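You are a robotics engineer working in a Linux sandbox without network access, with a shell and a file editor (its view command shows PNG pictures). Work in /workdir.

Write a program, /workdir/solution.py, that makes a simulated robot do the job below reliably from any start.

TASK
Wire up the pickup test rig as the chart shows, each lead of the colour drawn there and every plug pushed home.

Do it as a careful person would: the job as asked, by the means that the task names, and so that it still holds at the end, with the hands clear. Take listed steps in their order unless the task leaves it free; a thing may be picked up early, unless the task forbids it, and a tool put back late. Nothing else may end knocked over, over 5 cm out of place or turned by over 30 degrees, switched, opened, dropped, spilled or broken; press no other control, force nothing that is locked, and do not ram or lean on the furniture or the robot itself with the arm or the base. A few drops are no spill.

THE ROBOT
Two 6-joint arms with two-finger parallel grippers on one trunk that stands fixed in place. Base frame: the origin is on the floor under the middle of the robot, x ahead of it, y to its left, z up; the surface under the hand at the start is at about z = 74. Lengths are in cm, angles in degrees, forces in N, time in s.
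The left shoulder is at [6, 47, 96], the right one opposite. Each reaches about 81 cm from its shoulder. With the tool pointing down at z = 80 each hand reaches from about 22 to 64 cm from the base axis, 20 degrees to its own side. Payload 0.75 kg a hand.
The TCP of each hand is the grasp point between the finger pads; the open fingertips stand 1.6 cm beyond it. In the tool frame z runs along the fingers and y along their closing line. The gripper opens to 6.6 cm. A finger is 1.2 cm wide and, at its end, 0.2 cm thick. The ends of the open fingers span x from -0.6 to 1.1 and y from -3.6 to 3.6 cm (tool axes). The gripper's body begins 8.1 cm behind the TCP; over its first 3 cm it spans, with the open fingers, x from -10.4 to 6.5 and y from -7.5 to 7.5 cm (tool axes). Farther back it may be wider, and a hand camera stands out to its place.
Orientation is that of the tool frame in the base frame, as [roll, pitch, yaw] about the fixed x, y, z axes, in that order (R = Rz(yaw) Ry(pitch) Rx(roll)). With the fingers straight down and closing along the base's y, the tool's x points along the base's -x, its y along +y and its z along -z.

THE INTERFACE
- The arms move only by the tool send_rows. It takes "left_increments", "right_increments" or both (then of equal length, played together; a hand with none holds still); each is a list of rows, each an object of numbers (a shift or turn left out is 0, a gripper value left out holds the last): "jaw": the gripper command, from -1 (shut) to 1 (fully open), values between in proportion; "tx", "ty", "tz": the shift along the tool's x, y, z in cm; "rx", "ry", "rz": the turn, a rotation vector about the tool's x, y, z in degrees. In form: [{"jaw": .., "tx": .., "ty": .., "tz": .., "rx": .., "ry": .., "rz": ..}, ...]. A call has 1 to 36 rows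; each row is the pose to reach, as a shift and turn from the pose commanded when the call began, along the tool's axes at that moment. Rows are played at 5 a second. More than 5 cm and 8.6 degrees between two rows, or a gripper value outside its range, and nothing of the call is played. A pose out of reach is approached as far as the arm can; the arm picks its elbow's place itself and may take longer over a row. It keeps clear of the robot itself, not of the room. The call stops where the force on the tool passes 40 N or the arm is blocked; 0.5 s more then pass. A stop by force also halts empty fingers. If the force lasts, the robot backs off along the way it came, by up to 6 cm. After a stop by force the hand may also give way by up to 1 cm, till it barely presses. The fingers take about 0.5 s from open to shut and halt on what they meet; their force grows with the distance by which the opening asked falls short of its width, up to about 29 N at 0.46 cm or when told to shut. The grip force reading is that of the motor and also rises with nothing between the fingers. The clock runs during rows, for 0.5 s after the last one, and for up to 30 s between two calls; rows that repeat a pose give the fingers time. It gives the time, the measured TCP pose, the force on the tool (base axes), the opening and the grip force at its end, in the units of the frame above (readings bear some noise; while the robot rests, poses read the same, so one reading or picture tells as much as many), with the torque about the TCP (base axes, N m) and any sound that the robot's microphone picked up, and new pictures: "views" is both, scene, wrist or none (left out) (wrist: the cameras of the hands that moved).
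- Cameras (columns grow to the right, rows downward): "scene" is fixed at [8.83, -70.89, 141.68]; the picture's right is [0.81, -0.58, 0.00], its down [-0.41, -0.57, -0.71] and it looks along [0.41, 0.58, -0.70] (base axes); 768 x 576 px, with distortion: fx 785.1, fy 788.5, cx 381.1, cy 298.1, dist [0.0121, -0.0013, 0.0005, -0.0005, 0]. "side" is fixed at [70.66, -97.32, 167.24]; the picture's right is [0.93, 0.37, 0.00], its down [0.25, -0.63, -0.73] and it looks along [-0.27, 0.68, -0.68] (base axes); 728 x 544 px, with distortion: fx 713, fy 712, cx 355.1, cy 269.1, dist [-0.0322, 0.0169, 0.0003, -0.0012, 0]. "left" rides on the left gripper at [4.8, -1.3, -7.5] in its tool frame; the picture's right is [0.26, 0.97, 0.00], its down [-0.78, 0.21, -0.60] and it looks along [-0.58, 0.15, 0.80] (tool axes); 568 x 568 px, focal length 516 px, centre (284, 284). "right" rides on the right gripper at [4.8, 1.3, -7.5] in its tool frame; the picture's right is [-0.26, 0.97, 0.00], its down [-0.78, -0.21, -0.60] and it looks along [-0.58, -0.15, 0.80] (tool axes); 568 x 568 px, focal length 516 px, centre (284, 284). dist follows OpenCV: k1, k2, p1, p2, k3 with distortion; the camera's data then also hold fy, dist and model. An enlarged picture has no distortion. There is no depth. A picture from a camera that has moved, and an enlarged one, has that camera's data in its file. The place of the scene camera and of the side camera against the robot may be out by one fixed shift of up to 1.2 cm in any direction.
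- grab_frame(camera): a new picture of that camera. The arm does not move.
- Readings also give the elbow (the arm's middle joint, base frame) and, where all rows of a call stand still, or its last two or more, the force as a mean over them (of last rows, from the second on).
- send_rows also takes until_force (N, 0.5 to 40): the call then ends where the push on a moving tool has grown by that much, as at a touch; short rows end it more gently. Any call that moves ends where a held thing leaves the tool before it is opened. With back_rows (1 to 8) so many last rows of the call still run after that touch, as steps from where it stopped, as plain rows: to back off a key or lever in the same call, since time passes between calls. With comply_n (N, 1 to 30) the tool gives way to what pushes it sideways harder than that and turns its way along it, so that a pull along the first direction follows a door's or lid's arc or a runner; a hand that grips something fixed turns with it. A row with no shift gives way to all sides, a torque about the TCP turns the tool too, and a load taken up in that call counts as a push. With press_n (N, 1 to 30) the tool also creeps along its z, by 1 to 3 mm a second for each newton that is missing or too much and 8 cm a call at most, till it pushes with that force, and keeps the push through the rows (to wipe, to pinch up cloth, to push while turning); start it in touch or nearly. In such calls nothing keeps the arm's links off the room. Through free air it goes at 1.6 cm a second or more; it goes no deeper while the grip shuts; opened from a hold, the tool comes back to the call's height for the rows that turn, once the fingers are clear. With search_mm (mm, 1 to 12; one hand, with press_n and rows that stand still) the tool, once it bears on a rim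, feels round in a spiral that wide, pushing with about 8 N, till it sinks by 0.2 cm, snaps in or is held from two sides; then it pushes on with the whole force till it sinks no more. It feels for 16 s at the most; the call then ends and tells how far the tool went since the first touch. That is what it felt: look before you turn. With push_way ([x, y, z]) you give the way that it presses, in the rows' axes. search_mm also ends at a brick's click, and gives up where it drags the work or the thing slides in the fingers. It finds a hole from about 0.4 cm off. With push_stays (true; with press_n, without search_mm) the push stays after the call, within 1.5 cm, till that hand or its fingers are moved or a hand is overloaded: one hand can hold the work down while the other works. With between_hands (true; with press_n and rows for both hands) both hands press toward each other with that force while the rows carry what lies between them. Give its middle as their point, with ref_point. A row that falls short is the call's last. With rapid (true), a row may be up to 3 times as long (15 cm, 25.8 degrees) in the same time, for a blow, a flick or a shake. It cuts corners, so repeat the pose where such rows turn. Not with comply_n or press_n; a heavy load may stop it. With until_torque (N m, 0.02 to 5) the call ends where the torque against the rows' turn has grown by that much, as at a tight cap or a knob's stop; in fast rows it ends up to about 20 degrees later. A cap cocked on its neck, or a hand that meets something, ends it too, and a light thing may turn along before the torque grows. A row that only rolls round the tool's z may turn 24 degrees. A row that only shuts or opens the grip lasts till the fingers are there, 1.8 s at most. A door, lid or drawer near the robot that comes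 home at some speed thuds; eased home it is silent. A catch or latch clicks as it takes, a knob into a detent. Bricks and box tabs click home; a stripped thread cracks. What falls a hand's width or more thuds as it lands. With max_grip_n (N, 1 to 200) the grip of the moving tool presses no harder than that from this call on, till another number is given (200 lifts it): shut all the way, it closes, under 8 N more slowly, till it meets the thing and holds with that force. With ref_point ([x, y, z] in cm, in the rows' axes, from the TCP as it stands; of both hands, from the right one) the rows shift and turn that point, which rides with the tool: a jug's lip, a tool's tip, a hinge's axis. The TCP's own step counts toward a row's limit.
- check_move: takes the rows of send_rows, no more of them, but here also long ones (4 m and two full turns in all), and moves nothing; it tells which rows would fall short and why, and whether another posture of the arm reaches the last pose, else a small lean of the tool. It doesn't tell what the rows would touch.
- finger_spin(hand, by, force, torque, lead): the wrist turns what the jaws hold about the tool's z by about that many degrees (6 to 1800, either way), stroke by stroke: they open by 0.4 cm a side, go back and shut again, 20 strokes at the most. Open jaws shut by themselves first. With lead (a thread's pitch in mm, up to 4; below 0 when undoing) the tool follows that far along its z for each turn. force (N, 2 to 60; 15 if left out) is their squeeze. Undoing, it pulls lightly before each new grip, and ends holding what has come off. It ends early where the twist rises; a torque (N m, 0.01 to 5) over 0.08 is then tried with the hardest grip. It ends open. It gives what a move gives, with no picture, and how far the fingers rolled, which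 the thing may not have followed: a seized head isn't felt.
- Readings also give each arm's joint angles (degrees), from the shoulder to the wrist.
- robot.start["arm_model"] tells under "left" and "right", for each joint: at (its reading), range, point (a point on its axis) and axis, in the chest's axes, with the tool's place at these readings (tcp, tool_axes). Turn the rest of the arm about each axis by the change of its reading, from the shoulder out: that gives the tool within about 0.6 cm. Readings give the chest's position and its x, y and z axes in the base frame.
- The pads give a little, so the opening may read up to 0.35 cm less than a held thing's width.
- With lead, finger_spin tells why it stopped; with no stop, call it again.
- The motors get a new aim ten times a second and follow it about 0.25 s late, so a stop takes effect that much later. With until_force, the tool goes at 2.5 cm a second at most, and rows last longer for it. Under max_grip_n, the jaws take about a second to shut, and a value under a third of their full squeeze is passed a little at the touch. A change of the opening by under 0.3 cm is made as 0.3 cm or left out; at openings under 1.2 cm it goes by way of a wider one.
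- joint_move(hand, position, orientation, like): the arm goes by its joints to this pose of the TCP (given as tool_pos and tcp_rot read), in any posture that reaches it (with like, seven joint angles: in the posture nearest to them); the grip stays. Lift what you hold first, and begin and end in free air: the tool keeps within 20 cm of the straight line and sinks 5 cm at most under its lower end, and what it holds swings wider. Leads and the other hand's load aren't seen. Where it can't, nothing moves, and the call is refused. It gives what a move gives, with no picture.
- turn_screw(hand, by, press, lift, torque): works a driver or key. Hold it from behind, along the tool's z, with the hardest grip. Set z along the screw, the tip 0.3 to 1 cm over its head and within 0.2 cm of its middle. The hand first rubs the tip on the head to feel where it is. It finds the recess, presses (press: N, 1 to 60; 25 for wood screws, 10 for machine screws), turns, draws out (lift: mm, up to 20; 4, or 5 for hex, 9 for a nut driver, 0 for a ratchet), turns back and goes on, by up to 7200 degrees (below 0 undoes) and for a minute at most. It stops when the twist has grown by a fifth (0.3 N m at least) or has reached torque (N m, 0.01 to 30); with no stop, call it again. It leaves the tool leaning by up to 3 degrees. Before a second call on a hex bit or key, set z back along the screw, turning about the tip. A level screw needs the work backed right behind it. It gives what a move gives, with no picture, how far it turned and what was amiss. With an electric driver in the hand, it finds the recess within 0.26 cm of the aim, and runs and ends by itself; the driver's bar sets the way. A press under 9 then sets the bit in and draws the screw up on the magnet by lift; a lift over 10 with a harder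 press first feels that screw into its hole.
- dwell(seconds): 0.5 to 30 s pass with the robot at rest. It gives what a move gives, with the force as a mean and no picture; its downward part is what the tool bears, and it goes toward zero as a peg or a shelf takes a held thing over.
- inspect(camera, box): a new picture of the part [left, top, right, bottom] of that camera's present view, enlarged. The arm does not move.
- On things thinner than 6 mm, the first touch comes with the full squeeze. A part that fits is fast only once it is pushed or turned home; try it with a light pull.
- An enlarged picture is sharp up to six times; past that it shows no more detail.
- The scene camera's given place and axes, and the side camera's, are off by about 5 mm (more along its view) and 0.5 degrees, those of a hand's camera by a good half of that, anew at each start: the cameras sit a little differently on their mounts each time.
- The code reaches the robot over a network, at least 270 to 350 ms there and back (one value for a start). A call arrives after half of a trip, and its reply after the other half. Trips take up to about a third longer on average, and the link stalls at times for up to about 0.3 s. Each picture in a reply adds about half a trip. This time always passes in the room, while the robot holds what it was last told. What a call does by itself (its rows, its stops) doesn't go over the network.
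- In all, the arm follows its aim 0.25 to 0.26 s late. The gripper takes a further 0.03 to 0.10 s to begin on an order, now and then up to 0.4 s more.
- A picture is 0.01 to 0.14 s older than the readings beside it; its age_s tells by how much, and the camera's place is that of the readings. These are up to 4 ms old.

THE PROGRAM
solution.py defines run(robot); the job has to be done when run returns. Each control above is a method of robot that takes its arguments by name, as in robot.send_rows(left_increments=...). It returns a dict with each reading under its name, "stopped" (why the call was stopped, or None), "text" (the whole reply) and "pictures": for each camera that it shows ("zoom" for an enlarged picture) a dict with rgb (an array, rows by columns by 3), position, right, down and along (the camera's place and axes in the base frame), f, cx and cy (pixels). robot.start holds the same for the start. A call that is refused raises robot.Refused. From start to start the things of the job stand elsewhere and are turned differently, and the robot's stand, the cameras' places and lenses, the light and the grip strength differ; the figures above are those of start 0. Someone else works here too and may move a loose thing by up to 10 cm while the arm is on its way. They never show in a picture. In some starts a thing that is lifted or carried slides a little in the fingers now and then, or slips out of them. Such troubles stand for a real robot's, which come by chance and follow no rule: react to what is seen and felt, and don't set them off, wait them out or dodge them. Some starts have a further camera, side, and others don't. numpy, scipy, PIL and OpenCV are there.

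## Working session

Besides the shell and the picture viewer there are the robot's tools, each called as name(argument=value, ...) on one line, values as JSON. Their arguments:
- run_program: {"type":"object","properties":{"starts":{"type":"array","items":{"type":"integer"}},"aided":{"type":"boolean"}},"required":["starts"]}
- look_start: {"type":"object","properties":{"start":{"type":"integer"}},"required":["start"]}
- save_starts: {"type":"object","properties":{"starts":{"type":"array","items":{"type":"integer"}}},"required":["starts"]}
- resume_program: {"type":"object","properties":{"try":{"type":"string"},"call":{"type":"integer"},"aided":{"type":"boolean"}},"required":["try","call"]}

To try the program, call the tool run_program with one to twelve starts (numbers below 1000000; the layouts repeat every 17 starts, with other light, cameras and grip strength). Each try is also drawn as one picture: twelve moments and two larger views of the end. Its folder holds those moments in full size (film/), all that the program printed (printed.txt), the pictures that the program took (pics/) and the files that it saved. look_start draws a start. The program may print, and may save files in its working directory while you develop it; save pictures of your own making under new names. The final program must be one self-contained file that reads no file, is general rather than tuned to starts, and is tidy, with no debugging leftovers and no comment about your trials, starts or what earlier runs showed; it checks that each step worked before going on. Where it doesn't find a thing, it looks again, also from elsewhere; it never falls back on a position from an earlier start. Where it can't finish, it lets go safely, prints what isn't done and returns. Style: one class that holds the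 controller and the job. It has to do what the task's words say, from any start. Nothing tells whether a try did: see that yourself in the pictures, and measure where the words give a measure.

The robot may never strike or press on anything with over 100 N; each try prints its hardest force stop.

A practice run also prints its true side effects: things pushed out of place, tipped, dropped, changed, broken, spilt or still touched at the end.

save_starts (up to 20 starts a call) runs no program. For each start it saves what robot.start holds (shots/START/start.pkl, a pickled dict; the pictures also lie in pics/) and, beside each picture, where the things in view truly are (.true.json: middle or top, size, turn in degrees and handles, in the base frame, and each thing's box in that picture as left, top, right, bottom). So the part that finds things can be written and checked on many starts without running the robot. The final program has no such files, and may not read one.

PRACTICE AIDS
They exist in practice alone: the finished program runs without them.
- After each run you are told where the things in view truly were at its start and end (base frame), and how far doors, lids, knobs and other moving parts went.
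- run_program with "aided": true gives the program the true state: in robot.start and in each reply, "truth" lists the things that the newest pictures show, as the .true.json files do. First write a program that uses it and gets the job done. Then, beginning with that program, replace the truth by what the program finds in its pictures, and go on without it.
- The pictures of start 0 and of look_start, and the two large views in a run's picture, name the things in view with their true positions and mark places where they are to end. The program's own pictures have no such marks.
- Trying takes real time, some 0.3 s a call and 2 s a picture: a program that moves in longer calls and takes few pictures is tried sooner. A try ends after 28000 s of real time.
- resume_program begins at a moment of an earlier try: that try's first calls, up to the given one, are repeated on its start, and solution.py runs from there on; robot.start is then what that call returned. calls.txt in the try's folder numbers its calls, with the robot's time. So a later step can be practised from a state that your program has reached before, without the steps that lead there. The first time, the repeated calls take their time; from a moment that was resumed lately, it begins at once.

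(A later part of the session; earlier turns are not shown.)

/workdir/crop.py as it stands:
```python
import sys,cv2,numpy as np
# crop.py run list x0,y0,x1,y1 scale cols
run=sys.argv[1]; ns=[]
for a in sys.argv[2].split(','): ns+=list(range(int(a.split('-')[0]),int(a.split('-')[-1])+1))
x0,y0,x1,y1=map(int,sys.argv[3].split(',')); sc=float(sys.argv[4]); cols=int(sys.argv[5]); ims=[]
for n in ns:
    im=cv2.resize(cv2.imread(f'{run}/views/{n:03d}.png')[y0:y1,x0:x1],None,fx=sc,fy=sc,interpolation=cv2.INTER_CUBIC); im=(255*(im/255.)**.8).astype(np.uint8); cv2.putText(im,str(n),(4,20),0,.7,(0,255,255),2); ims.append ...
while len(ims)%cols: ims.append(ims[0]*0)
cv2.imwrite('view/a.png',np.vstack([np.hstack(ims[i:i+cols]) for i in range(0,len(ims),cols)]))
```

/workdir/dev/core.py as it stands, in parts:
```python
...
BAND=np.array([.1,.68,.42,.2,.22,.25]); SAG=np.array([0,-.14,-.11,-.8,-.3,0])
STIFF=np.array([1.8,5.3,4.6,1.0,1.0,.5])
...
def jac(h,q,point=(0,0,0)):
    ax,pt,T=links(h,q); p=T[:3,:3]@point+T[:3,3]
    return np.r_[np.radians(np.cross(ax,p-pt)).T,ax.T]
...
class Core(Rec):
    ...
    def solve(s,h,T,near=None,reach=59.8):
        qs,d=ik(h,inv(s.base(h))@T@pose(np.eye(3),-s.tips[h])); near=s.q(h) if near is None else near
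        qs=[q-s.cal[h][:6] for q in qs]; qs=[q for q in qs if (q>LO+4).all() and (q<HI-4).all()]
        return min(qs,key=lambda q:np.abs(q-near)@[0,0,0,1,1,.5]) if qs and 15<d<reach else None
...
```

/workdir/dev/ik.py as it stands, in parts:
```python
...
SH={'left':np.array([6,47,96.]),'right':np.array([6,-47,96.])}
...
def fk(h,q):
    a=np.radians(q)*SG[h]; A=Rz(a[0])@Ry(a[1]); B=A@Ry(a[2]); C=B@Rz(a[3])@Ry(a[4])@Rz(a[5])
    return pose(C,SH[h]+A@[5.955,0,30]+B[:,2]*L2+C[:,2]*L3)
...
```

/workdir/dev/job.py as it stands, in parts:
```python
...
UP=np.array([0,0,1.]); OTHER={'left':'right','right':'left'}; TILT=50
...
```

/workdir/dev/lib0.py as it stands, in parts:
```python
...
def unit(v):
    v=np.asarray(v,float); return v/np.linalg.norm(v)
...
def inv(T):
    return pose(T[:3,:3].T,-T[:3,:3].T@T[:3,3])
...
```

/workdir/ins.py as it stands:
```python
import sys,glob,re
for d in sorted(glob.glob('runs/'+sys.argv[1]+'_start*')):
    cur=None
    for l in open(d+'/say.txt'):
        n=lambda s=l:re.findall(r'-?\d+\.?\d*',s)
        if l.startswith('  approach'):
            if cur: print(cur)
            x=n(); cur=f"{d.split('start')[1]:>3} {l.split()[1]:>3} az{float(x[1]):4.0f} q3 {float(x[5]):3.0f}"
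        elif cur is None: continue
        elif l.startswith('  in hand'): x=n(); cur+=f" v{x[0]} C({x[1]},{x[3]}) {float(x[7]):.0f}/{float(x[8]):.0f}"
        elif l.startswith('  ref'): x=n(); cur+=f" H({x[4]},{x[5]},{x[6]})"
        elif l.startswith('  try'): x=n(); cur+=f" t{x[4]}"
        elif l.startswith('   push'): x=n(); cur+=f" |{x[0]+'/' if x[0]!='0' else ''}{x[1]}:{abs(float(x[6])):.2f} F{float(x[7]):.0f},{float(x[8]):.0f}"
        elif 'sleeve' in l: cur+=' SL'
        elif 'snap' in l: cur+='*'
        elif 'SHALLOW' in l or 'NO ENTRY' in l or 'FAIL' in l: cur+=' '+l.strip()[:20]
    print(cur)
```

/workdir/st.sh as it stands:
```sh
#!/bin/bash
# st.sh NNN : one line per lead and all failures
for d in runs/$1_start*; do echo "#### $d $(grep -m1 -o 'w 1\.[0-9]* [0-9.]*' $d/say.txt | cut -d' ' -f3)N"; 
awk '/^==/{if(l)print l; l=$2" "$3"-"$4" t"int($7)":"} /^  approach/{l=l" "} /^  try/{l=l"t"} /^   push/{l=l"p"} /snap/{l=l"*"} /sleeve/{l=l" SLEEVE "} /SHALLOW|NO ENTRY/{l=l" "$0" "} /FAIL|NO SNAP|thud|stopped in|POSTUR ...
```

```bash
cd /workdir && ./st.sh 028
```

```text
#### runs/028_start17 28.6N
yellow pM-sM t76: ttppppppppppp SLEEVE *p tpppppp*p
blue sN-pN t266: tp*p ttpp*p
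green sB-pB t416: tp*p tpp*p
black tO-aI t560: tp*p tp*p
black tI-vO t709: tp*p ttpp*p
black sO-vI t857: tp*p tp*p
red bat-aP t1001: tp*p tpppp*p
filled 14 1161.6
#### runs/028_start18 33.1N
yellow pM-sM t77: tttppp*p tttppppp*p
blue sN-pN t249: tp*p ttp*p
green sB-pB t395: tp*p tp*p
black tO-aI t538: tp*p
         POSTURE left [67.09 8.63 123.02 103.09 1.91 -94.41] [67.06 8.58 122.66 85.21 2.11 -76.47]
       tpp*p
black tI-vO t684: tp*p tp*p
black sO-vI t831: ttp*p tp*p
red bat-aP t981:
      FAIL no cord call 418 t 1036.8 1.08 0.0
       tppp*p tp*p
filled 14 1179.6
#### runs/028_start19 23.6N
yellow pM-sM t77: 
#### runs/028_start20 25.4N
yellow pM-sM t68: tp*p tp*p
blue sN-pN t212: tpp*p ttpp*p
green sB-pB t365: tppppppppppp SLEEVE p*p ttppppppppppp SLEEVE 
      FAIL plug fell call 241 t 571.4 3.03 0.3
      FAIL loose end call 246 t 577.5 3.03 3.04
         TEXT ['stopped in row 5 (right hand): the force on the tool passed its limit at 40 N (the readings are from after the stop); the commanded pose is 
#### runs/028_start21 32.7N
yellow pM-sM t76: tp*p tp*p
blue sN-pN t216: tppp*p ttp*p
green sB-pB t362: tp*p tp*p
black tO-aI t504: tpppp*p tp*p
black tI-vO t654:
      FAIL no hanging plug call 286 t 699.0 6.6 1.08
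       tp*p
         POSTURE left [61.8 -37.41 146.87 -79.58 -2. 77.32] [62.01 -36.96 146.81 -90.39 -2.03 88.22]
       tpp*p
black sO-vI t828: tp*p tp*p
red bat-aP t970: tp*p tpppppp
         TEXT ['stopped in row 2 (left hand): the force on the tool passed its limit at 46 N (the readings are from after the stop); the commanded pose is n
      FAIL stopped in row 2 (left hand): the force on the tool passed its limit at 46 N (the readings are from after the stop); the commanded pose is now th
       tpppp   SHALLOW tttpp
         TEXT ['stopped in row 8 (left hand): the force on the tool passed its limit at 52 N (the readings are from after the stop); the commanded pose is n
      FAIL stopped in row 8 (left hand): the force on the tool passed its limit at 52 N (the readings are from after the stop); the commanded pose is now th
       ttpp
         TEXT ['stopped in row 5 (left hand): the force on the tool passed its limit at 45 N (the readings are from after the stop); the commanded pose is n
      FAIL stopped in row 5 (left hand): the force on the tool passed its limit at 45 N (the readings are from after the stop); the commanded pose is now th
         TEXT ['stopped in row 14 (left hand): the force on the tool passed its limit at 40 N (the readings are from after the stop); the commanded pose is 
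      FAIL stopped in row 14 (left hand): the force on the tool passed its limit at 40 N (the readings are from after the stop); the commanded pose is now t
filled 13 1277.3
#### runs/028_start22 32.7N
yellow pM-sM t77: tttttt   NO ENTRY tppppppppppp SLEEVE p*p tppp*p
blue sN-pN t302: ttpppp*p tpp*p
green sB-pB t455: tp*p tpp*p
black tO-aI t599: tp*p tp*p
black tI-vO t742: tp*p tp*p
black sO-vI t882: tpp*p tp*p
red bat-aP t1028:
      FAIL no cord call 449 t 1082.3 1.08 0.0
       tttppp*p tppp*p
filled 14 1235.7
#### runs/028_start23 24.4N
yellow pM-sM t73: tp*p tp*p
blue sN-pN t215:
         POSTURE left [10.18 37.5 101.5 64.9 2. 110.6 ] [9.95 37.54 101.77 81.83 2.01 93.33]
         POSTURE left [10.14 39.81 99.8 71.13 1.92 104.03] [10.06 39.88 99.87 64.9 2. 110.6 ]
         POSTURE left [10.11 39.85 99.99 77.23 2. 98.13] [10.02 39.88 100.06 71.13 1.92 104.03]
       tp*p ttp*p
green sB-pB t366: tpp*p tpp*p
black tO-aI t513:
      FAIL no cord call 226 t 568.8 1.09 0.0
       tpp*p tp*p
black tI-vO t700: ttpp*p tpp*p
black sO-vI t855: tp*p tp*p
red bat-aP t1000: tppp*p tppp*p
filled 14 1162.9
#### runs/028_start24 27.7N
yellow pM-sM t68: tp*p
         POSTURE left [38.19 15.59 113.93 51.32 -1.21 -53.48] [38.31 15.79 113.58 44.71 -1.05 -46.78]
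       ttttpp*p
blue sN-pN t226: tp*p tp*p
green sB-pB t369: tttppppppppp*p ttttttpp*p
black tO-aI t562: ttppp*p tp*p
black tI-vO t716: tp*p tttttt   NO ENTRY tpp*p
black sO-vI t902: tp*p tppp*p
red bat-aP t1052: tpp*p tp*p
filled 14 1209.2
#### runs/028_start25 29.7N
yellow pM-sM t75: tp*p tpp*p
blue sN-pN t218:
      FAIL no hanging plug call 100 t 263.7 1.1 6.55
       tpp*p tp*p
green sB-pB t382: tp*p tp*p
black tO-aI t518: tpp*p tttpp*p
black tI-vO t675: tp*p tppppp*p
black sO-vI t821: 
         TEXT ['stopped in row 3 (right hand): the held thing left the tool; the commanded pose is now the measured one']
      FAIL stopped in row 3 (right hand): the held thing left the tool; the commanded pose is now the measured one call 366 t 882.0 0.0 0.0
       tp*p tppppp
         TEXT ['stopped in row 1 (right hand): the force on the tool passed its limit at 40 N (the readings are from after the stop); the commanded pose is 
      FAIL stopped in row 1 (right hand): the force on the tool passed its limit at 40 N (the readings are from after the stop); the commanded pose is now t
       tpppppppp SLEEVE p*p
red bat-aP t1091: tttp*p tpppppppp SLEEVE p
         TEXT ['stopped in row 4 (left hand): the force on the tool passed its limit at 44 N (the readings are from after the stop); the commanded pose is n
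      FAIL stopped in row 4 (left hand): the force on the tool passed its limit at 44 N (the readings are from after the stop); the commanded pose is now th
      FAIL loose end call 549 t 1259.1 2.99 2.99
filled 13 1284.5
#### runs/028_start26 33.6N
yellow pM-sM t68: 
#### runs/028_start27 30.8N
yellow pM-sM t74: ttppppp*p tp*p
blue sN-pN t225:
      FAIL no plug in the left hand: 2.24 call 101 t 259.0 2.24 3.01
      FAIL no plug in the left hand: 2.21 call 118 t 297.0 2.21 3.01
      FAIL no plug in the left hand: 2.24 call 135 t 334.4 2.24 3.01
      FAIL no plug in the left hand: 2.24 call 153 t 372.7 2.24 3.01
green sB-pB t392: tp*p tpppp*p
black tO-aI t537: tpp*p tp*p
black tI-vO t676: tp*p tp*p
black sO-vI t818: tpp*p tp*p
red bat-aP t962: tp*p tpp*p
filled 12 1116.4
#### runs/028_start28 29.8N
yellow pM-sM t77: tttttt   NO ENTRY tttttt   NO ENTRY tttttt   NO ENTRY tttttt   NO ENTRY 
      FAIL no entry call 104 t 294.6 1.09 0.31
      FAIL no cord call 118 t 328.5 1.09 0.0
      FAIL no cord call 130 t 357.5 1.09 0.0
      FAIL no cord call 142 t 386.4 1.09 0.0
         TEXT ['heard: thud, thud']
blue sN-pN t401: ttpp*p ttp*p
green sB-pB t549: tp*p ttpp*p
black tO-aI t696: tp*p tp*p
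black tI-vO t840: tppp*p tttp*p
black sO-vI t995: tp*p tpppppppp SLEEVE  SLEEVE pp
         TEXT ['stopped in row 4 (right hand): the force on the tool passed its limit at 43 N (the readings are from after the stop); the commanded pose is 
      FAIL stopped in row 4 (right hand): the force on the tool passed its limit at 43 N (the readings are from after the stop); the commanded pose is now t
      FAIL loose end call 487 t 1179.1 2.96 3.06
red bat-aP t1195:
      FAIL no cord call 517 t 1253.6 1.09 0.0
       tttttt   NO ENTRY tpppppppp SLEEVE p*p tpp*p
filled 11 1460.0
```

```bash
cd /workdir && python3 ins.py 028 | awk '{n=gsub(/\|/,"|"); m=gsub(/ t-?[0-9]/,"&"); if(n>3||m>2||/FAIL|ENTRY/)print}' | cut -c1-420
```

```text
 17  pM az -74 q3  54 v26 C(0.36,1.31) 50/50 H(-0.06,0.03,-0.05) t-0.02 t-0.18 |7:0.41 F-5,-1 |3/6:0.44 F6,1 |-3/6:0.82 F-16,-2 |8:0.81 F3,1 |15:0.89 F6,-0 |17:0.93 F-8,-2 |19:0.92 F-6,2 |19:0.92 F-3,-3 |19:0.96 F-10,1 |3/16:1.03 F2,1 |-3/16:1.23 F-22,-2 SL* |8:3.23 F6,1
 17  sM az -27 q3  74 v37 C(0.17,0.97) 51/50 H(0.22,-0.01,-0.09) t-0.29 |7:0.72 F-2,-0 |15:0.90 F-5,0 |17:1.00 F-7,-1 |19:1.04 F-12,-0 |19:1.05 F-7,-3 |19:1.05 F-6,3* |3/16:1.46 F-4,-1
 17  aP az -84 q3 124 v169 C(0.21,1.18) 48/50 H(0.36,-0.05,-0.21) t-0.36 |7:0.50 F9,-1 |15:0.58 F2,1 |17:0.63 F-3,2 |19:0.65 F-5,2* |19:1.18 F-6,-3
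 18  pM az -77 q3  70 v26 C(0.34,1.36) 52/51 H(0.04,0.05,-0.13) t-0.15 t-0.07 t-0.17 |7:0.74 F-1,0 |15:0.99 F-7,-1 |17:1.04 F-3,2* |19:1.43 F-16,-1
 18  sM az -21 q3  87 v34 C(-0.04,0.89) 46/50 H(0.1,-0.07,-0.13) t-0.17 t0.03 t-0.2 |7:0.46 F-1,-2 |3/6:0.71 F4,-0 |-3/6:0.84 F-5,1 |8:0.91 F2,-0 |15:0.99 F-2,0* |17:1.39 F-16,0
 18  vI az  81 q3 137 v144 C(0.3,1.11) 51/50 H(0.26,0.03,-0.14) t-0.44 |7:0.90 F2,-1* |15:1.37 F-5,-1 FAIL no cord call 41
 18 bat az -76 q3 116 v163 C(0.21,1.27) 50/50 H(0.24,0.03,-0.09) t-0.26 |7:0.45 F8,0 |15:0.54 F8,1 |17:0.58 F2,0* |19:1.06 F-2,2Traceback (most recent call last):
  File "/workdir/ins.py", line 8, in <module>
    x=n(); cur=f"{d.split('start')[1]:>3} {l.split()[1]:>3} az{float(x[1]):4.0f} q3 {float(x[5]):3.0f}"
                                                                     ~^^^
IndexError: list index out of range
```

```bash
cd /workdir && sed -i "s/            x=n(); cur=f\"{d.split/            x=n()+[0]*9; cur=f\"{d.split/" ins.py && python3 ins.py 028 | awk '{n=gsub(/\|/,"|"); m=gsub(/ t-?[0-9]/,"&"); if(n>5||m>3||/FAIL (no en|stop|plug f)|ENTRY/)print}' | grep -v '^ 1[78]' | cut -c1-620
```

```text
 20  sB az  84 q3  64 v68 C(0.49,1.59) 51/51 H(0.26,-0.02,-0.09) t-0.21 |7:0.45 F-2,1 |3/6:0.74 F-1,0 |-3/6:0.81 F-12,2 |8:0.84 F4,-1 |15:0.93 F1,0 |17:0.99 F-11,1 |19:0.96 F-6,-1 |19:1.00 F-3,-2 |19:1.02 F-6,4 |3/16:1.04 F-3,1 |-3/16:1.05 F-16,1 SL |8:3.45 F6,-2* |17:2.96 F-5,-0
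 20  pB az  69 q3  52 v79 C(0.16,1.1) 50/50 H(-0.03,-0.01,0.04) t-0.17 t-0.27 |7:0.56 F5,-1 |3/6:0.79 F3,-1 |-3/6:0.96 F-8,2 |8:0.95 F4,-0 |15:1.02 F-10,2 |17:1.05 F-5,0 |19:1.05 F-19,1 |19:1.08 F-8,-2 |19:1.08 F-10,3 |3/16:1.11 F2,-1 |-3/16:1.36 F-20,1 SL FAIL plug fell call  FAIL loose end call 
 21  aP az -82 q3 137 v170 C(-0.05,0.9) 46/50 H(0.59,-0.04,-0.27) t-0.29 |7:0.37 F6,1 |15:0.54 F-3,1 |17:0.62 F-7,2 |19:0.87 F-8,1 |19:0.87 F2,-1 |19:0.91 F8,5 FAIL stopped in row 
 21  aP az -82 q3 137 v177 C(-0.58,0.4) 55/46 v180 C(-0.58,0.4) 56/55 H(0.56,-0.1,-0.16) t-0.23 |7:0.28 F8,2 |3/6:0.26 F-0,2 |-3/6:0.29 F-1,-1 |8:0.29 F1,3 SHALLOW v185 C(-0.63,0.37) 64/56 v188 C(-0.65,0.35) 64/64 H(1.55,-0.08,-0.14) t-0.07 t-0.14 t-0.21 |7:0.24 F10,-1 |3/6:0.20 F0,3 FAIL stopped in row 
 21  aP az -82 q3 137 v195 C(-0.71,0.35) 91/64 v198 C(-0.71,0.35) 94/91 H(0.16,-0.17,0.72) t-0.15 t-0.18 |7:0.19 F5,0 |3/6:0.73 F-4,-0 FAIL stopped in row 
 21  aP az -82 q3 137 v205 C(-0.73,0.35) 93/94 FAIL stopped in row 
 22  pM az -52 q3  44 v26 C(0.36,1.46) 53/50 H(-0.11,0.02,-0.05) t-0.09 t-0.1 t0.03 t-0.1 t-0.12 t-0.03 NO ENTRY v33 C(0.3,1.4) 53/53 H(0.03,-0.02,-0.02) t-0.2 |7:0.42 F-1,-0 |3/6:0.47 F4,1 |-3/6:0.83 F-21,-1 |8:0.88 F5,0 |15:0.90 F-1,-0 |17:0.90 F-10,-2 |19:0.92 F-17,-1 |19:0.93 F-10,-4 |19:0.94 F-12,0 |3/16:0.93 F-1,-0 |-3/16:0.95 F-18,-2 SL |8:3.22 F9,0* |17:2.62 F-5,-0
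 24  sM az -74 q3  90 v32 C(0.24,1.23) 50/50 H(0.14,0.05,-0.14) t-0.02 t-0.17 t0.02 t-0.21 |7:0.75 F-3,0 |15:1.01 F-3,-0* |17:1.46 F-11,1
 24  sB az  74 q3  65 v69 C(0.14,1.34) 51/50 H(0.34,-0.08,-0.1) t-0.04 t-0.16 t-0.17 |7:0.42 F-2,1 |3/6:0.47 F0,-0 |-3/6:0.72 F-15,2 |8:0.74 F2,-0 |15:0.86 F1,2 |17:0.91 F-2,-0 |19:0.90 F-11,1 |19:0.99 F-3,-2 |19:1.18 F-4,4* |3/16:1.42 F-2,-1
 24  pB az  60 q3  47 v77 C(0.09,1.09) 48/50 H(0.16,0.,0.02) t-0.04 t-0.12 t-0.13 t-0.11 t-0.05 t-0.26 |7:0.72 F-4,1 |15:0.97 F3,1* |17:1.37 F-8,2
 24  vO az  80 q3  95 v122 C(0.,0.97) 48/50 H(-0.04,0.02,0.04) t0.01 t0.02 t0.02 t-0.17 t-0.04 t-0.1 NO ENTRY v129 C(-0.01,0.96) 49/48 H(-0.06,-0.04,0.06) t-0.23 |7:0.68 F-1,1 |15:0.95 F2,-1* |17:1.34 F-7,-0
 25  vO az  83 q3 129 v126 C(0.23,1.18) 50/50 H(0.01,0.04,-0.01) t-0.31 |7:0.48 F1,-1 |3/6:0.49 F-2,-1 |-3/6:0.76 F-5,1 |8:0.89 F1,-0 |15:0.98 F8,-1* |17:1.60 F0,-1
 25  sO az  70 q3 120 FAIL stopped in row 
 25  vI az  79 q3 137 v159 C(0.18,1.16) 49/50 H(0.08,0.03,-0.05) t-0.33 |7:0.69 F3,-1 |15:0.76 F4,-2 |17:1.28 F-4,-1 |19:1.40 F5,-1 |19:1.44 F12,-4 FAIL stopped in row 
 25  vI az  79 q3 137 v166 C(-0.08,0.94) 50/49 H(0.09,0.03,-0.04) t-0.63 |7:0.93 F3,1 |15:1.05 F6,-1 |17:1.05 F-1,-1 |19:1.12 F-6,-2 |19:1.14 F1,-5 |19:1.15 F-1,2 |3/16:1.14 F0,-2 |-3/16:1.15 F-3,-1 SL |8:3.55 F1,-1* |17:3.08 F-0,-2
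 25  aP az -32 q3 134 v191 C(-0.25,0.93) 48/49 H(0.31,-0.03,-0.14) t-0.4 |7:0.55 F10,0 |15:0.73 F-3,-3 |17:0.91 F-4,-3 |19:0.90 F-4,-2 |19:0.91 F-3,-2 |19:0.91 F-3,-3 |3/16:0.91 F-3,-2 |-3/16:0.91 F-3,-1 SL |8:3.15 F13,-1 FAIL stopped in row  FAIL loose end call 
 27  pM az -70 q3  69 v26 C(0.37,1.27) 51/50 H(-0.02,-0.01,-0.13) t-0.11 t-0.19 |7:0.48 F0,-0 |3/6:0.69 F1,2 |-3/6:0.82 F-9,-1 |8:0.86 F2,1 |15:0.98 F3,0* |17:1.41 F-10,-0
 28  pM az -46 q3  43 v26 C(0.31,1.15) 50/51 H(-0.65,-0.05,0.28) t-0.02 t-0.15 t0.19 t0.24 t0.24 t-0.13 NO ENTRY v33 C(0.29,1.13) 49/50 H(-0.18,-0.04,0.09) t0.35 t0.15 t0.37 t0.35 t0.41 t0.22 NO ENTRY v40 C(0.28,1.12) 49/49 H(-0.62,-0.08,0.35) t-0.02 t0.08 t-0.01 t0.41 t-0.09 t-0.05 NO ENTRY v47 C(0.27,1.11) 48/49 H(-0.66,-0.04,0.33) t0.36 t0.1 t0.1 t0.26 t0.45 t0.03 NO ENTRY FAIL no entry call 1 FAIL no cord call 11 FAIL no cord call 13 FAIL no cord call 14
 28  vI az  76 q3 123 v176 C(-0.35,0.67) 22/50 v179 C(-0.35,0.66) 21/22 H(0.73,0.03,-0.64) t-0.47 |7:0.76 F2,0 |15:0.79 F-6,1 |17:0.79 F-13,2 |19:0.78 F-20,3 |19:0.78 F-13,-1 |19:0.78 F-11,5 |3/16:0.82 F-2,0 |-3/16:0.69 F-14,3 SL SL |8:2.58 F-0,-0 |17:0.75 F1,1 FAIL stopped in row  FAIL loose end call  FAIL no cord call 51
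 28 bat az -68 q3  95 v205 C(0.22,1.1) 50/52 H(0.09,-0.27,-0.03) t0.01 t-0.08 t0.01 t-0. t0.01 t0. NO ENTRY v212 C(0.22,1.1) 50/50 H(-0.03,0.,-0.02) t-0.21 |7:0.49 F10,1 |15:0.62 F5,1 |17:0.68 F-3,-0 |19:0.84 F-1,-0 |19:0.88 F7,-3 |19:0.88 F13,4 |3/16:1.02 F10,-0 |-3/16:1.03 F-0,1 SL |8:3.40 F7,1* |17:3.09 F-2,-1
```

```bash
cd /workdir && ls runs/028_start21 && show(){ awk -v a="$2" -v n="$3" '$0~"approach "a{c=n} c>0{print; c--}' runs/028_start$1/say.txt | cut -c1-190; echo; }; show 21 aP 16; show 25 vI 30; show 25 aP 24; show 23 aP 14; show 28 vI 24
```

```text
before_bat.pkl
before_pM.pkl
before_sB.pkl
before_sN.pkl
before_sO.pkl
before_tI.pkl
before_tO.pkl
calls.txt
fail_286.pkl
fail_462.pkl
fail_498.pkl
fail_516.pkl
fail_525.pkl
film
film.png
log.pkl
pics
printed.txt
say.txt
shots
solution.py
views
  approach aP (28.63, -82.21, 2, [30.11, 22.82, 136.51, -66.55, -35.18, 23.09])
  in hand 170 [-0.05 0.06 0.9 ] was [-0.04 0. 0.91] tilt 46.39 49.74 -0.77 0.66
  hole [-0.04 -0.03 0.04] 1.48 lean [-0.01 -0. -1. ]
  ref 172 stroke err [-0.1 0.02 0.27] hole [0.59 -0.04 -0.27] 1.91
  try [0. 0.] got [0.03 0.05 -0.29]
   push 0 7 2 0 [0.18 -0. -0.37] [5.73 0.92 21.5 ] 1.22
   push 0 15 2 0 [0.1 -0.02 -0.54] [-2.61 1.36 20.9 ] 1.22
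   push 0 17 7 0 [0.07 -0.02 -0.62] [-7.02 2.33 23.6 ] 1.24
   push 0 19 11 0 [-0.02 -0.02 -0.87] [-7.75 0.88 27.4 ] 1.22
   push 0 19 7 4 [-0.02 -0. -0.87] [2.38 -0.68 31.1 ] 1.22
   push 0 19 7 -4 [0.02 -0.01 -0.91] [7.88 5.06 38.3 ] 1.22
   TEXT ['stopped in row 2 (left hand): the force on the tool passed its limit at 46 N (the readings are from after the stop); the commanded pose is now the measured one']
FAIL stopped in row 2 (left hand): the force on the tool passed its limit at 46 N (the readings are from after the stop); the commanded pose is now the measured one call 462 t 1115.4 1.22 2.
dump fail_462.pkl after call 462
  approach aP (28.63, -82.21, 2, [30.11, 22.82, 136.51, -66.55, -35.18, 23.09])
  in hand 177 [-0.58 0.05 0.4 ] was [-0.05 0.06 0.9 ] tilt 54.96 46.39 0.12 0.67
  in hand 180 [-0.58 0.05 0.4 ] was [-0.58 0.05 0.4 ] tilt 55.99 54.96 0.12 0.71
  hole [-0.02 0. -0.02] 1.82 lean [0.01 0. -1. ]
  ref 182 stroke err [-0.24 -0.01 0.16] hole [0.56 -0.1 -0.16] 1.69
  try [0. 0.] got [-0.11 0.13 -0.23]
   push 0 7 2 0 [0.04 -0.01 -0.28] [8.32 1.81 22.8 ] 1.24
   push 3 6 3 0 [0.06 0.01 -0.26] [-0.28 2.1 5.3 ] 1.22
   push -3 6 3 0 [0.05 -0.02 -0.29] [-1.09 -0.93 15.6 ] 1.22
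   push 0 8 5 0 [0.05 -0.03 -0.29] [0.67 2.51 11.4 ] 1.22
  SHALLOW
   draw [0.09 -0.07 0.36] 1.22
   draw [0.23 -0. 1.2 ] 1.22
  in hand 185 [-0.63 0.03 0.37] was [-0.58 0.05 0.4 ] tilt 63.80 55.99 0.51 0.62
  in hand 188 [-0.65 0.04 0.35] was [-0.63 0.03 0.37] tilt 63.55 63.80 0.51 0.66
  hole [-0.05 0.01 -0.07] 1.34 lean [0.02 -0. -1. ]
  approach aP (28.63, -82.21, 2, [30.11, 22.82, 136.51, -66.55, -35.18, 23.09])
  in hand 195 [-0.71 0. 0.35] was [-0.65 0.04 0.35] tilt 91.32 63.55 0.38 0.50
  in hand 198 [-0.71 0. 0.35] was [-0.71 0. 0.35] tilt 93.98 91.32 0.38 0.52
  hole [-0.44 0.1 0.44] 0.62 lean [0.01 -0.01 -1. ]
  ref 200 stroke err [0.25 -0.44 -0.72] hole [0.16 -0.17 0.72] 0.75
  try [0. 0.] got [0.1 -0.1 -0.15]
  try [-0.04 -0. ] got [0.07 -0.08 -0.18]
   push 0 7 2 0 [-0.04 0.12 -0.19] [5.2 0.1 28.6] 1.06
   push 3 6 3 0 [0.08 -0.16 -0.73] [-4.3 -0.4 -0.1] 1.06
   TEXT ['stopped in row 5 (left hand): the force on the tool passed its limit at 45 N (the readings are from after the stop); the commanded pose is now the measured one']
FAIL stopped in row 5 (left hand): the force on the tool passed its limit at 45 N (the readings are from after the stop); the commanded pose is now the measured one call 516 t 1232.6 1.06 2.
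dump fail_516.pkl after call 516
  approach aP (28.63, -82.21, 2, [30.11, 22.82, 136.51, -66.55, -35.18, 23.09])
  in hand 205 [-0.73 0.06 0.35] was [-0.71 0. 0.35] tilt 93.38 93.98 -0.26 0.50
  hole [0. 0. 0.] 0.02 lean [-0.01 0. -1. ]
   TEXT ['stopped in row 14 (left hand): the force on the tool passed its limit at 40 N (the readings are from after the stop); the commanded pose is now the measured one']
FAIL stopped in row 14 (left hand): the force on the tool passed its limit at 40 N (the readings are from after the stop); the commanded pose is now the measured one call 525 t 1248.6 1.08 2
dump fail_525.pkl after call 525
filled 13 ['pM', 'sM', 'sN', 'pN', 'sB', 'pB', 'tO', 'aI', 'tI', 'vO', 'sO', 'vI', 'bat'] 1277.3

  approach vI (28.79, 79.14, 2, [38.32, 23.49, 137.29, -59.39, -36.11, 22.8 ])
  in hand 159 [0.18 -0.03 1.16] was [0.2 -0. 1.18] tilt 49.27 49.96 -0.25 0.52
  hole [0.02 -0. 0. ] 1.42 lean [0. 0. -1.]
  ref 161 stroke err [-0.26 0.18 0.05] hole [0.08 0.03 -0.05] 1.50
  try [0. 0.] got [0.01 0. -0.33]
   push 0 7 2 0 [-0.07 -0.02 -0.69] [2.64 -0.76 15.4 ] 1.1
   push 0 15 2 0 [-0.08 -0.05 -0.76] [4.37 -2.31 24.6 ] 1.1
   push 0 17 7 0 [-0.32 -0.05 -1.28] [-3.92 -1.27 16.9 ] 1.07
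   push 0 19 11 0 [-0.34 -0.06 -1.4 ] [4.54 -0.97 35.6 ] 1.1
   push 0 19 7 4 [-0.32 -0.08 -1.44] [11.97 -4.07 36.7 ] 1.1
   TEXT ['stopped in row 1 (right hand): the force on the tool passed its limit at 40 N (the readings are from after the stop); the commanded pose is now the measured one']
FAIL stopped in row 1 (right hand): the force on the tool passed its limit at 40 N (the readings are from after the stop); the commanded pose is now the measured one call 428 t 1022.3 2.99 1
dump fail_428.pkl after call 428
  approach vI (28.79, 79.14, 2, [38.32, 23.49, 137.29, -59.39, -36.11, 22.8 ])
  in hand 166 [-0.08 -0.03 0.94] was [0.18 -0.03 1.16] tilt 49.70 49.27 0.38 0.51
  hole [0.02 -0. 0. ] 1.41 lean [-0.01 -0. -1. ]
  ref 168 stroke err [-0.24 0.1 0.04] hole [0.09 0.03 -0.04] 1.35
  try [0. 0.] got [-0.21 -0.02 -0.63]
   push 0 7 2 0 [0.01 -0. -0.93] [2.91 1.07 15.3 ] 1.07
   push 0 15 2 0 [-0.02 -0.03 -1.05] [6.45 -1.02 25.2 ] 1.1
   push 0 17 7 0 [-0.03 -0.04 -1.05] [-1.4 -0.82 30. ] 1.1
   push 0 19 11 0 [-0.13 0.01 -1.12] [-5.62 -2.23 30.2 ] 1.1
   push 0 19 7 4 [-0.12 -0.02 -1.14] [0.73 -4.66 34.6 ] 1.1
   push 0 19 7 -4 [-0.11 -0. -1.15] [-1.41 2.08 32. ] 1.07
   push 3 16 6 0 [-0.18 -0.01 -1.14] [0. -1.98 17.8 ] 1.07
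   push -3 16 6 0 [-0.05 -0.02 -1.15] [-3.21 -1.33 29.3 ] 1.07
455 sleeve t 1067.2 [29.4, -15.02, 83.34] [-176.6, 54.0, -92.3] F [1.9, 1.3, 0.1] w 0.52 28.8 q [36.4, 18.2, 0.0, 138.6, 114.9, 40.9, -156.3] None
   push 0 8 2 0 [0.15 -0.02 3.55] [1.04 -1.35 18.2 ] 0.49
   TEXT ['heard: snap']
   push 0 17 4 0 [-0.2 0.09 3.08] [-0.49 -1.88 22.6 ] 0.52
== red bat aP left t 1091.9
dump before_bat.pkl after call 468
  [([39.48, 18.3 ], -85, 0.66), ([35.51, 17.98], -85, 0.63)]
  pick view 175 (0, 0) [([-0.06, -0.02, 0. ], 1.0, 0.64)]
  pick view 176 (0, 0) [([0.03, -0.03, 0. ], 1.0, 0.64)]
481 closed t 1120.7 [38.96, 22.66, 75.2] [-179.6, -38.3, -85.3] F [0.5, -0.7, -1.6] w 1.1 28.9 q [20.7, 32.7, 0.0, 122.1, 81.3, 34.4, 41.9] None
  held [0.31 0. 1.21] 50.61
  hanging [177, 178] [([3.54, 3.93, 2.66], [-0.05, 0.11, -0.99], 0.72)]
  cord 179 0.89 0.09
  approach bat (28.86, -77.72, 2, [33.26, 32.24, 114.87, -78.37, -34.14, 42.38])
  cord 180 0.89 0.09
  in hand 183 [0.2 0. 1.12] was [0.31 0. 1.21] tilt 51.55 50.61 0.25 0.68
  hole [-0.09 -0.02 -0.01] 1.11 lean [0. -0. -1.]

  approach aP (28.85, -32.01, 2, [69.28, 24.35, 134.4, 53.8, -36.25, -23.61])
  in hand 191 [-0.25 0.01 0.93] was [-0.16 0. 1.01] tilt 48.09 49.37 -0.38 0.72
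  hole [0.05 0.01 0.08] 1.15 lean [-0. -0.01 -1. ]
  ref 193 stroke err [-0.25 0.15 0.14] hole [0.31 -0.03 -0.14] 0.59
  try [0. 0.] got [-0.11 0.03 -0.4 ]
   push 0 7 2 0 [0.07 -0.01 -0.55] [9.71 0.23 21.9 ] 1.25
   push 0 15 2 0 [-0.02 0.01 -0.73] [-3.08 -2.89 19.5 ] 1.25
   push 0 17 7 0 [-0.09 -0.02 -0.91] [-3.5 -2.61 26.1 ] 1.25
   push 0 19 11 0 [-0.09 -0.01 -0.9 ] [-3.73 -1.5 24. ] 1.25
   push 0 19 7 4 [-0.1 -0.02 -0.91] [-3.11 -2.39 24.5 ] 1.25
   push 0 19 7 -4 [-0.1 -0.02 -0.91] [-2.92 -2.63 23.8 ] 1.25
   push 3 16 6 0 [-0.1 -0.02 -0.91] [-2.78 -2.24 23.8 ] 1.25
   push -3 16 6 0 [-0.1 -0.02 -0.91] [-3.43 -1.22 24.4 ] 1.25
541 sleeve t 1249.8 [29.57, 12.07, 83.19] [-177.0, 49.9, 150.7] F [-2.8, 1.5, 0.7] w 0.46 28.9 q [67.9, 17.9, 0.0, 134.7, 58.9, -30.6, -28.4] None
   push 0 8 2 0 [-0.05 -0.23 3.15] [13.1 -1.15 29.8 ] 0.46
   TEXT ['stopped in row 4 (left hand): the force on the tool passed its limit at 44 N (the readings are from after the stop); the commanded pose is now the measured one']
FAIL stopped in row 4 (left hand): the force on the tool passed its limit at 44 N (the readings are from after the stop); the commanded pose is now the measured one call 544 t 1253.3 0.43 2.
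dump fail_544.pkl after call 544
FAIL loose end call 549 t 1259.1 2.99 2.99
dump fail_549.pkl after call 549
filled 13 ['pM', 'sM', 'sN', 'pN', 'sB', 'pB', 'tO', 'aI', 'tI', 'vO', 'sO', 'vI', 'bat'] 1284.5

  approach aP (29.71, -60.79, 2, [27.03, 20.07, 145.16, -39.97, -40.63, 10.48])
  in hand 170 [0.06 0.02 0.99] was [0.07 -0. 0.99] tilt 47.63 49.94 0.51 0.70
  hole [-0.04 -0.01 -0.03] 1.33 lean [0.01 0. -1. ]
  ref 172 stroke err [-0.39 -0.05 0.13] hole [0.27 -0.03 -0.13] 0.99
  try [0. 0.] got [-0.11 0.02 -0.31]
   push 0 7 2 0 [0.14 0.01 -0.41] [9.43 1.03 22.7 ] 1.22
   push 0 15 2 0 [0.13 0.01 -0.46] [0.84 1.78 25.4 ] 1.22
   push 0 17 7 0 [0.13 0.01 -0.52] [-8.75 1.54 25.9 ] 1.22
   TEXT ['heard: snap']
   push 0 19 11 0 [-0.51 0.01 -1.18] [-14.81 1.05 20.8 ] 1.23
filled 14 ['pM', 'sM', 'sN', 'pN', 'sB', 'pB', 'tO', 'aI', 'tI', 'vO', 'sO', 'vI', 'bat', 'aP'] 1162.9

  approach vI (28.75, 76.01, 2, [30.88, 28.77, 123.1, -77.6, -37.75, 37.01])
  in hand 176 [-0.35 -0.2 0.67] was [0.2 -0. 1.12] tilt 21.99 50.02 2.70 0.54
  in hand 179 [-0.35 -0.11 0.66] was [-0.35 -0.2 0.67] tilt 21.21 21.99 0.64 0.56
  hole [-0.02 -0.04 -0.04] 1.29 lean [-0.01 0. -1. ]
  ref 181 stroke err [-0.05 -0.11 0.64] hole [0.73 0.03 -0.64] 0.74
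  try [0. 0.] got [-0. -0.1 -0.47]
   push 0 7 2 0 [0.01 0.01 -0.76] [2.49 0.44 12.6 ] 1.22
   push 0 15 2 0 [0.03 0.02 -0.79] [-5.5 0.56 19.4 ] 1.22
   push 0 17 7 0 [0.04 0.04 -0.79] [-12.97 1.72 20.8 ] 1.22
   push 0 19 11 0 [-0.09 0.15 -0.78] [-19.53 2.66 21.1 ] 1.22
   push 0 19 7 4 [-0.12 0.14 -0.78] [-13.24 -0.75 20.1 ] 1.22
   push 0 19 7 -4 [-0.09 0.17 -0.78] [-10.57 4.85 18.8 ] 1.22
   push 3 16 6 0 [-0.23 0.14 -0.82] [-2.33 0.27 18. ] 1.22
   push -3 16 6 0 [-0.11 0.15 -0.69] [-13.66 2.59 11.7 ] 1.22
472 sleeve t 1159.5 [40.23, -13.69, 82.58] [-173.9, 23.6, -96.9] F [-3.4, -3.3, 0.4] w 1.12 30.4 q [39.5, 24.7, 0.0, 107.0, 24.2, 28.8, -61.7] None
477 sleeve t 1165.9 [40.32, -13.64, 83.1] [-173.4, 24.0, -96.9] F [-3.3, -3.6, 1.4] w 1.16 30.1 q [39.5, 24.0, 0.0, 107.0, 23.9, 28.8, -61.2] None
   push 0 8 2 0 [-0.72 0.57 2.58] [-0.22 -0.21 2.1 ] 1.94
   push 0 17 4 0 [-1.11 0.93 0.75] [0.52 0.91 6.3 ] 1.94
   TEXT ['stopped in row 4 (right hand): the force on the tool passed its limit at 43 N (the readings are from after the stop); the commanded pose is now the measured one']
FAIL stopped in row 4 (right hand): the force on the tool passed its limit at 43 N (the readings are from after the stop); the commanded pose is now the measured one call 482 t 1173.3 2.96 1
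dump fail_482.pkl after call 482
FAIL loose end call 487 t 1179.1 2.96 3.06
dump fail_487.pkl after call 487
== red bat aP left t 1195.2
```

```bash
cd /workdir/dev && cat > t11.py <<'E'
from job import *
for h,q in (('left',[30.11,22.82,136.51,-66.55,-35.18,23.09]),('left',[33.6,31,117,-73,-32.85,41.3]),('left',[25.5,40.3,96.4,85.7,33.2,-117.5]),('right',[39.5,54,67.4,63.8,30.4,-85]),('right',[32.2,61.8,51.35,50.45,29.95,-65.6])):
    q=np.array(q); tip=np.array([2.2,0,2.9]); J=jac(h,q,tip)[:3]; C=J@np.diag(np.degrees(1)/100/STIFF)@J.T; K=np.linalg.inv(C)
    p=fk(h,q)[:3,3]; back=unit((SH[h]-p)*[1,1,0]); B=np.array([back,np.cross(UP,back),UP])
    way=np.sign(np.linalg.solve(jac(h,q,tip),[0,0,-1,0,0,0]))
    print(q[2],'K',(B@K@B.T).round(1).tolist(),'C',(B@C@B.T*10).round(2).tolist(),'way',way,'fric', B@K@J@(way*BAND), 'dq',np.linalg.solve(jac(h,q,tip),[0,0,-1,0,0,0]))
    for j in range(6): print('   ',j,B@K@J[:,j]*BAND[j])
E
python3 t11.py; cd .. ; python3 crop.py runs/028_start28 171-179,181-184 0,0,568,568 0.55 5
```

```text
136.51 K [[28.4, -3.6, 24.7], [-3.6, 5.1, -4.0], [24.7, -4.0, 31.6]] C [[1.1, 0.11, -0.84], [0.11, 2.17, 0.19], [-0.84, 0.19, 1.0]] way [ 1.  1. -1.  1. -1. -1.] fric [-10.53   1.9  -11.58] dq [ 0.    2.15 -0.21  2.52 -0.77 -3.09]
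    0 [-0.24  0.36 -0.27]
    1 [-4.95  1.32 -8.97]
    2 [ 4.94 -0.07  2.63]
    3 [-0.46 -0.06 -0.24]
    4 [-0.17 -0.23 -0.62]
    5 [0.11 0.02 0.08]
117.0 K [[32.3, -2.9, 20.8], [-2.9, 3.5, -2.4], [20.8, -2.4, 20.5]] C [[0.89, 0.14, -0.89], [0.14, 3.11, 0.22], [-0.89, 0.22, 1.41]] way [-1.  1. -1.  1. -1. -1.] fric [-10.26   0.9   -8.75] dq [-0.    1.65 -0.18  2.18 -0.43 -2.59]
    0 [-0.23  0.3  -0.19]
    1 [-5.06  0.9  -7.42]
    2 [ 5.15 -0.15  1.8 ]
    3 [-0.52 -0.01 -0.18]
    4 [-0.38 -0.18 -0.55]
    5 [0.13 0.02 0.08]
96.4 K [[29.2, -2.9, 15.5], [-2.9, 2.8, -1.8], [15.5, -1.8, 14.4]] C [[0.83, 0.33, -0.85], [0.33, 3.98, 0.13], [-0.85, 0.13, 1.63]] way [ 1.  1. -1.  1. -1. -1.] fric [-9.81  1.09 -7.88] dq [ 0.    1.37 -0.18  1.82 -0.09 -2.17]
    0 [-0.27  0.28 -0.16]
    1 [-3.96  0.65 -6.21]
    2 [ 4.19 -0.24  0.77]
    3 [-0.48  0.05 -0.08]
    4 [0.78 0.12 0.58]
    5 [0.13 0.01 0.07]
67.4 K [[30.9, 2.5, 14.2], [2.5, 2.2, 1.1], [14.2, 1.1, 11.2]] C [[0.81, -0.44, -0.99], [-0.44, 5.12, 0.07], [-0.99, 0.07, 2.14]] way [ 1.  1. -1.  1. -1. -1.] fric [-9.24 -0.81 -6.45] dq [ 0.    1.17 -0.21  1.47 -0.43 -1.71]
    0 [-0.27 -0.25 -0.12]
    1 [-4.33 -0.35 -5.68]
    2 [3.06 0.2  0.09]
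    3 [-0.29 -0.07  0.  ]
    4 [ 1.17 -0.05  0.52]
    5 [ 0.12 -0.01  0.06]
51.35 K [[33.8, 2.1, 14.8], [2.1, 1.9, 0.8], [14.8, 0.8, 10.5]] C [[0.8, -0.43, -1.1], [-0.43, 5.59, 0.17], [-1.1, 0.17, 2.49]] way [ 1.  1. -1.  1. -1. -1.] fric [-9.13 -0.67 -5.94] dq [ 0.    1.14 -0.28  1.16 -0.55 -1.34]
    0 [-0.24 -0.24 -0.09]
    1 [-4.92 -0.25 -5.54]
    2 [ 2.32  0.14 -0.21]
    3 [-0.18 -0.07  0.03]
    4 [ 1.36 -0.03  0.5 ]
    5 [ 0.11 -0.01  0.05]
```

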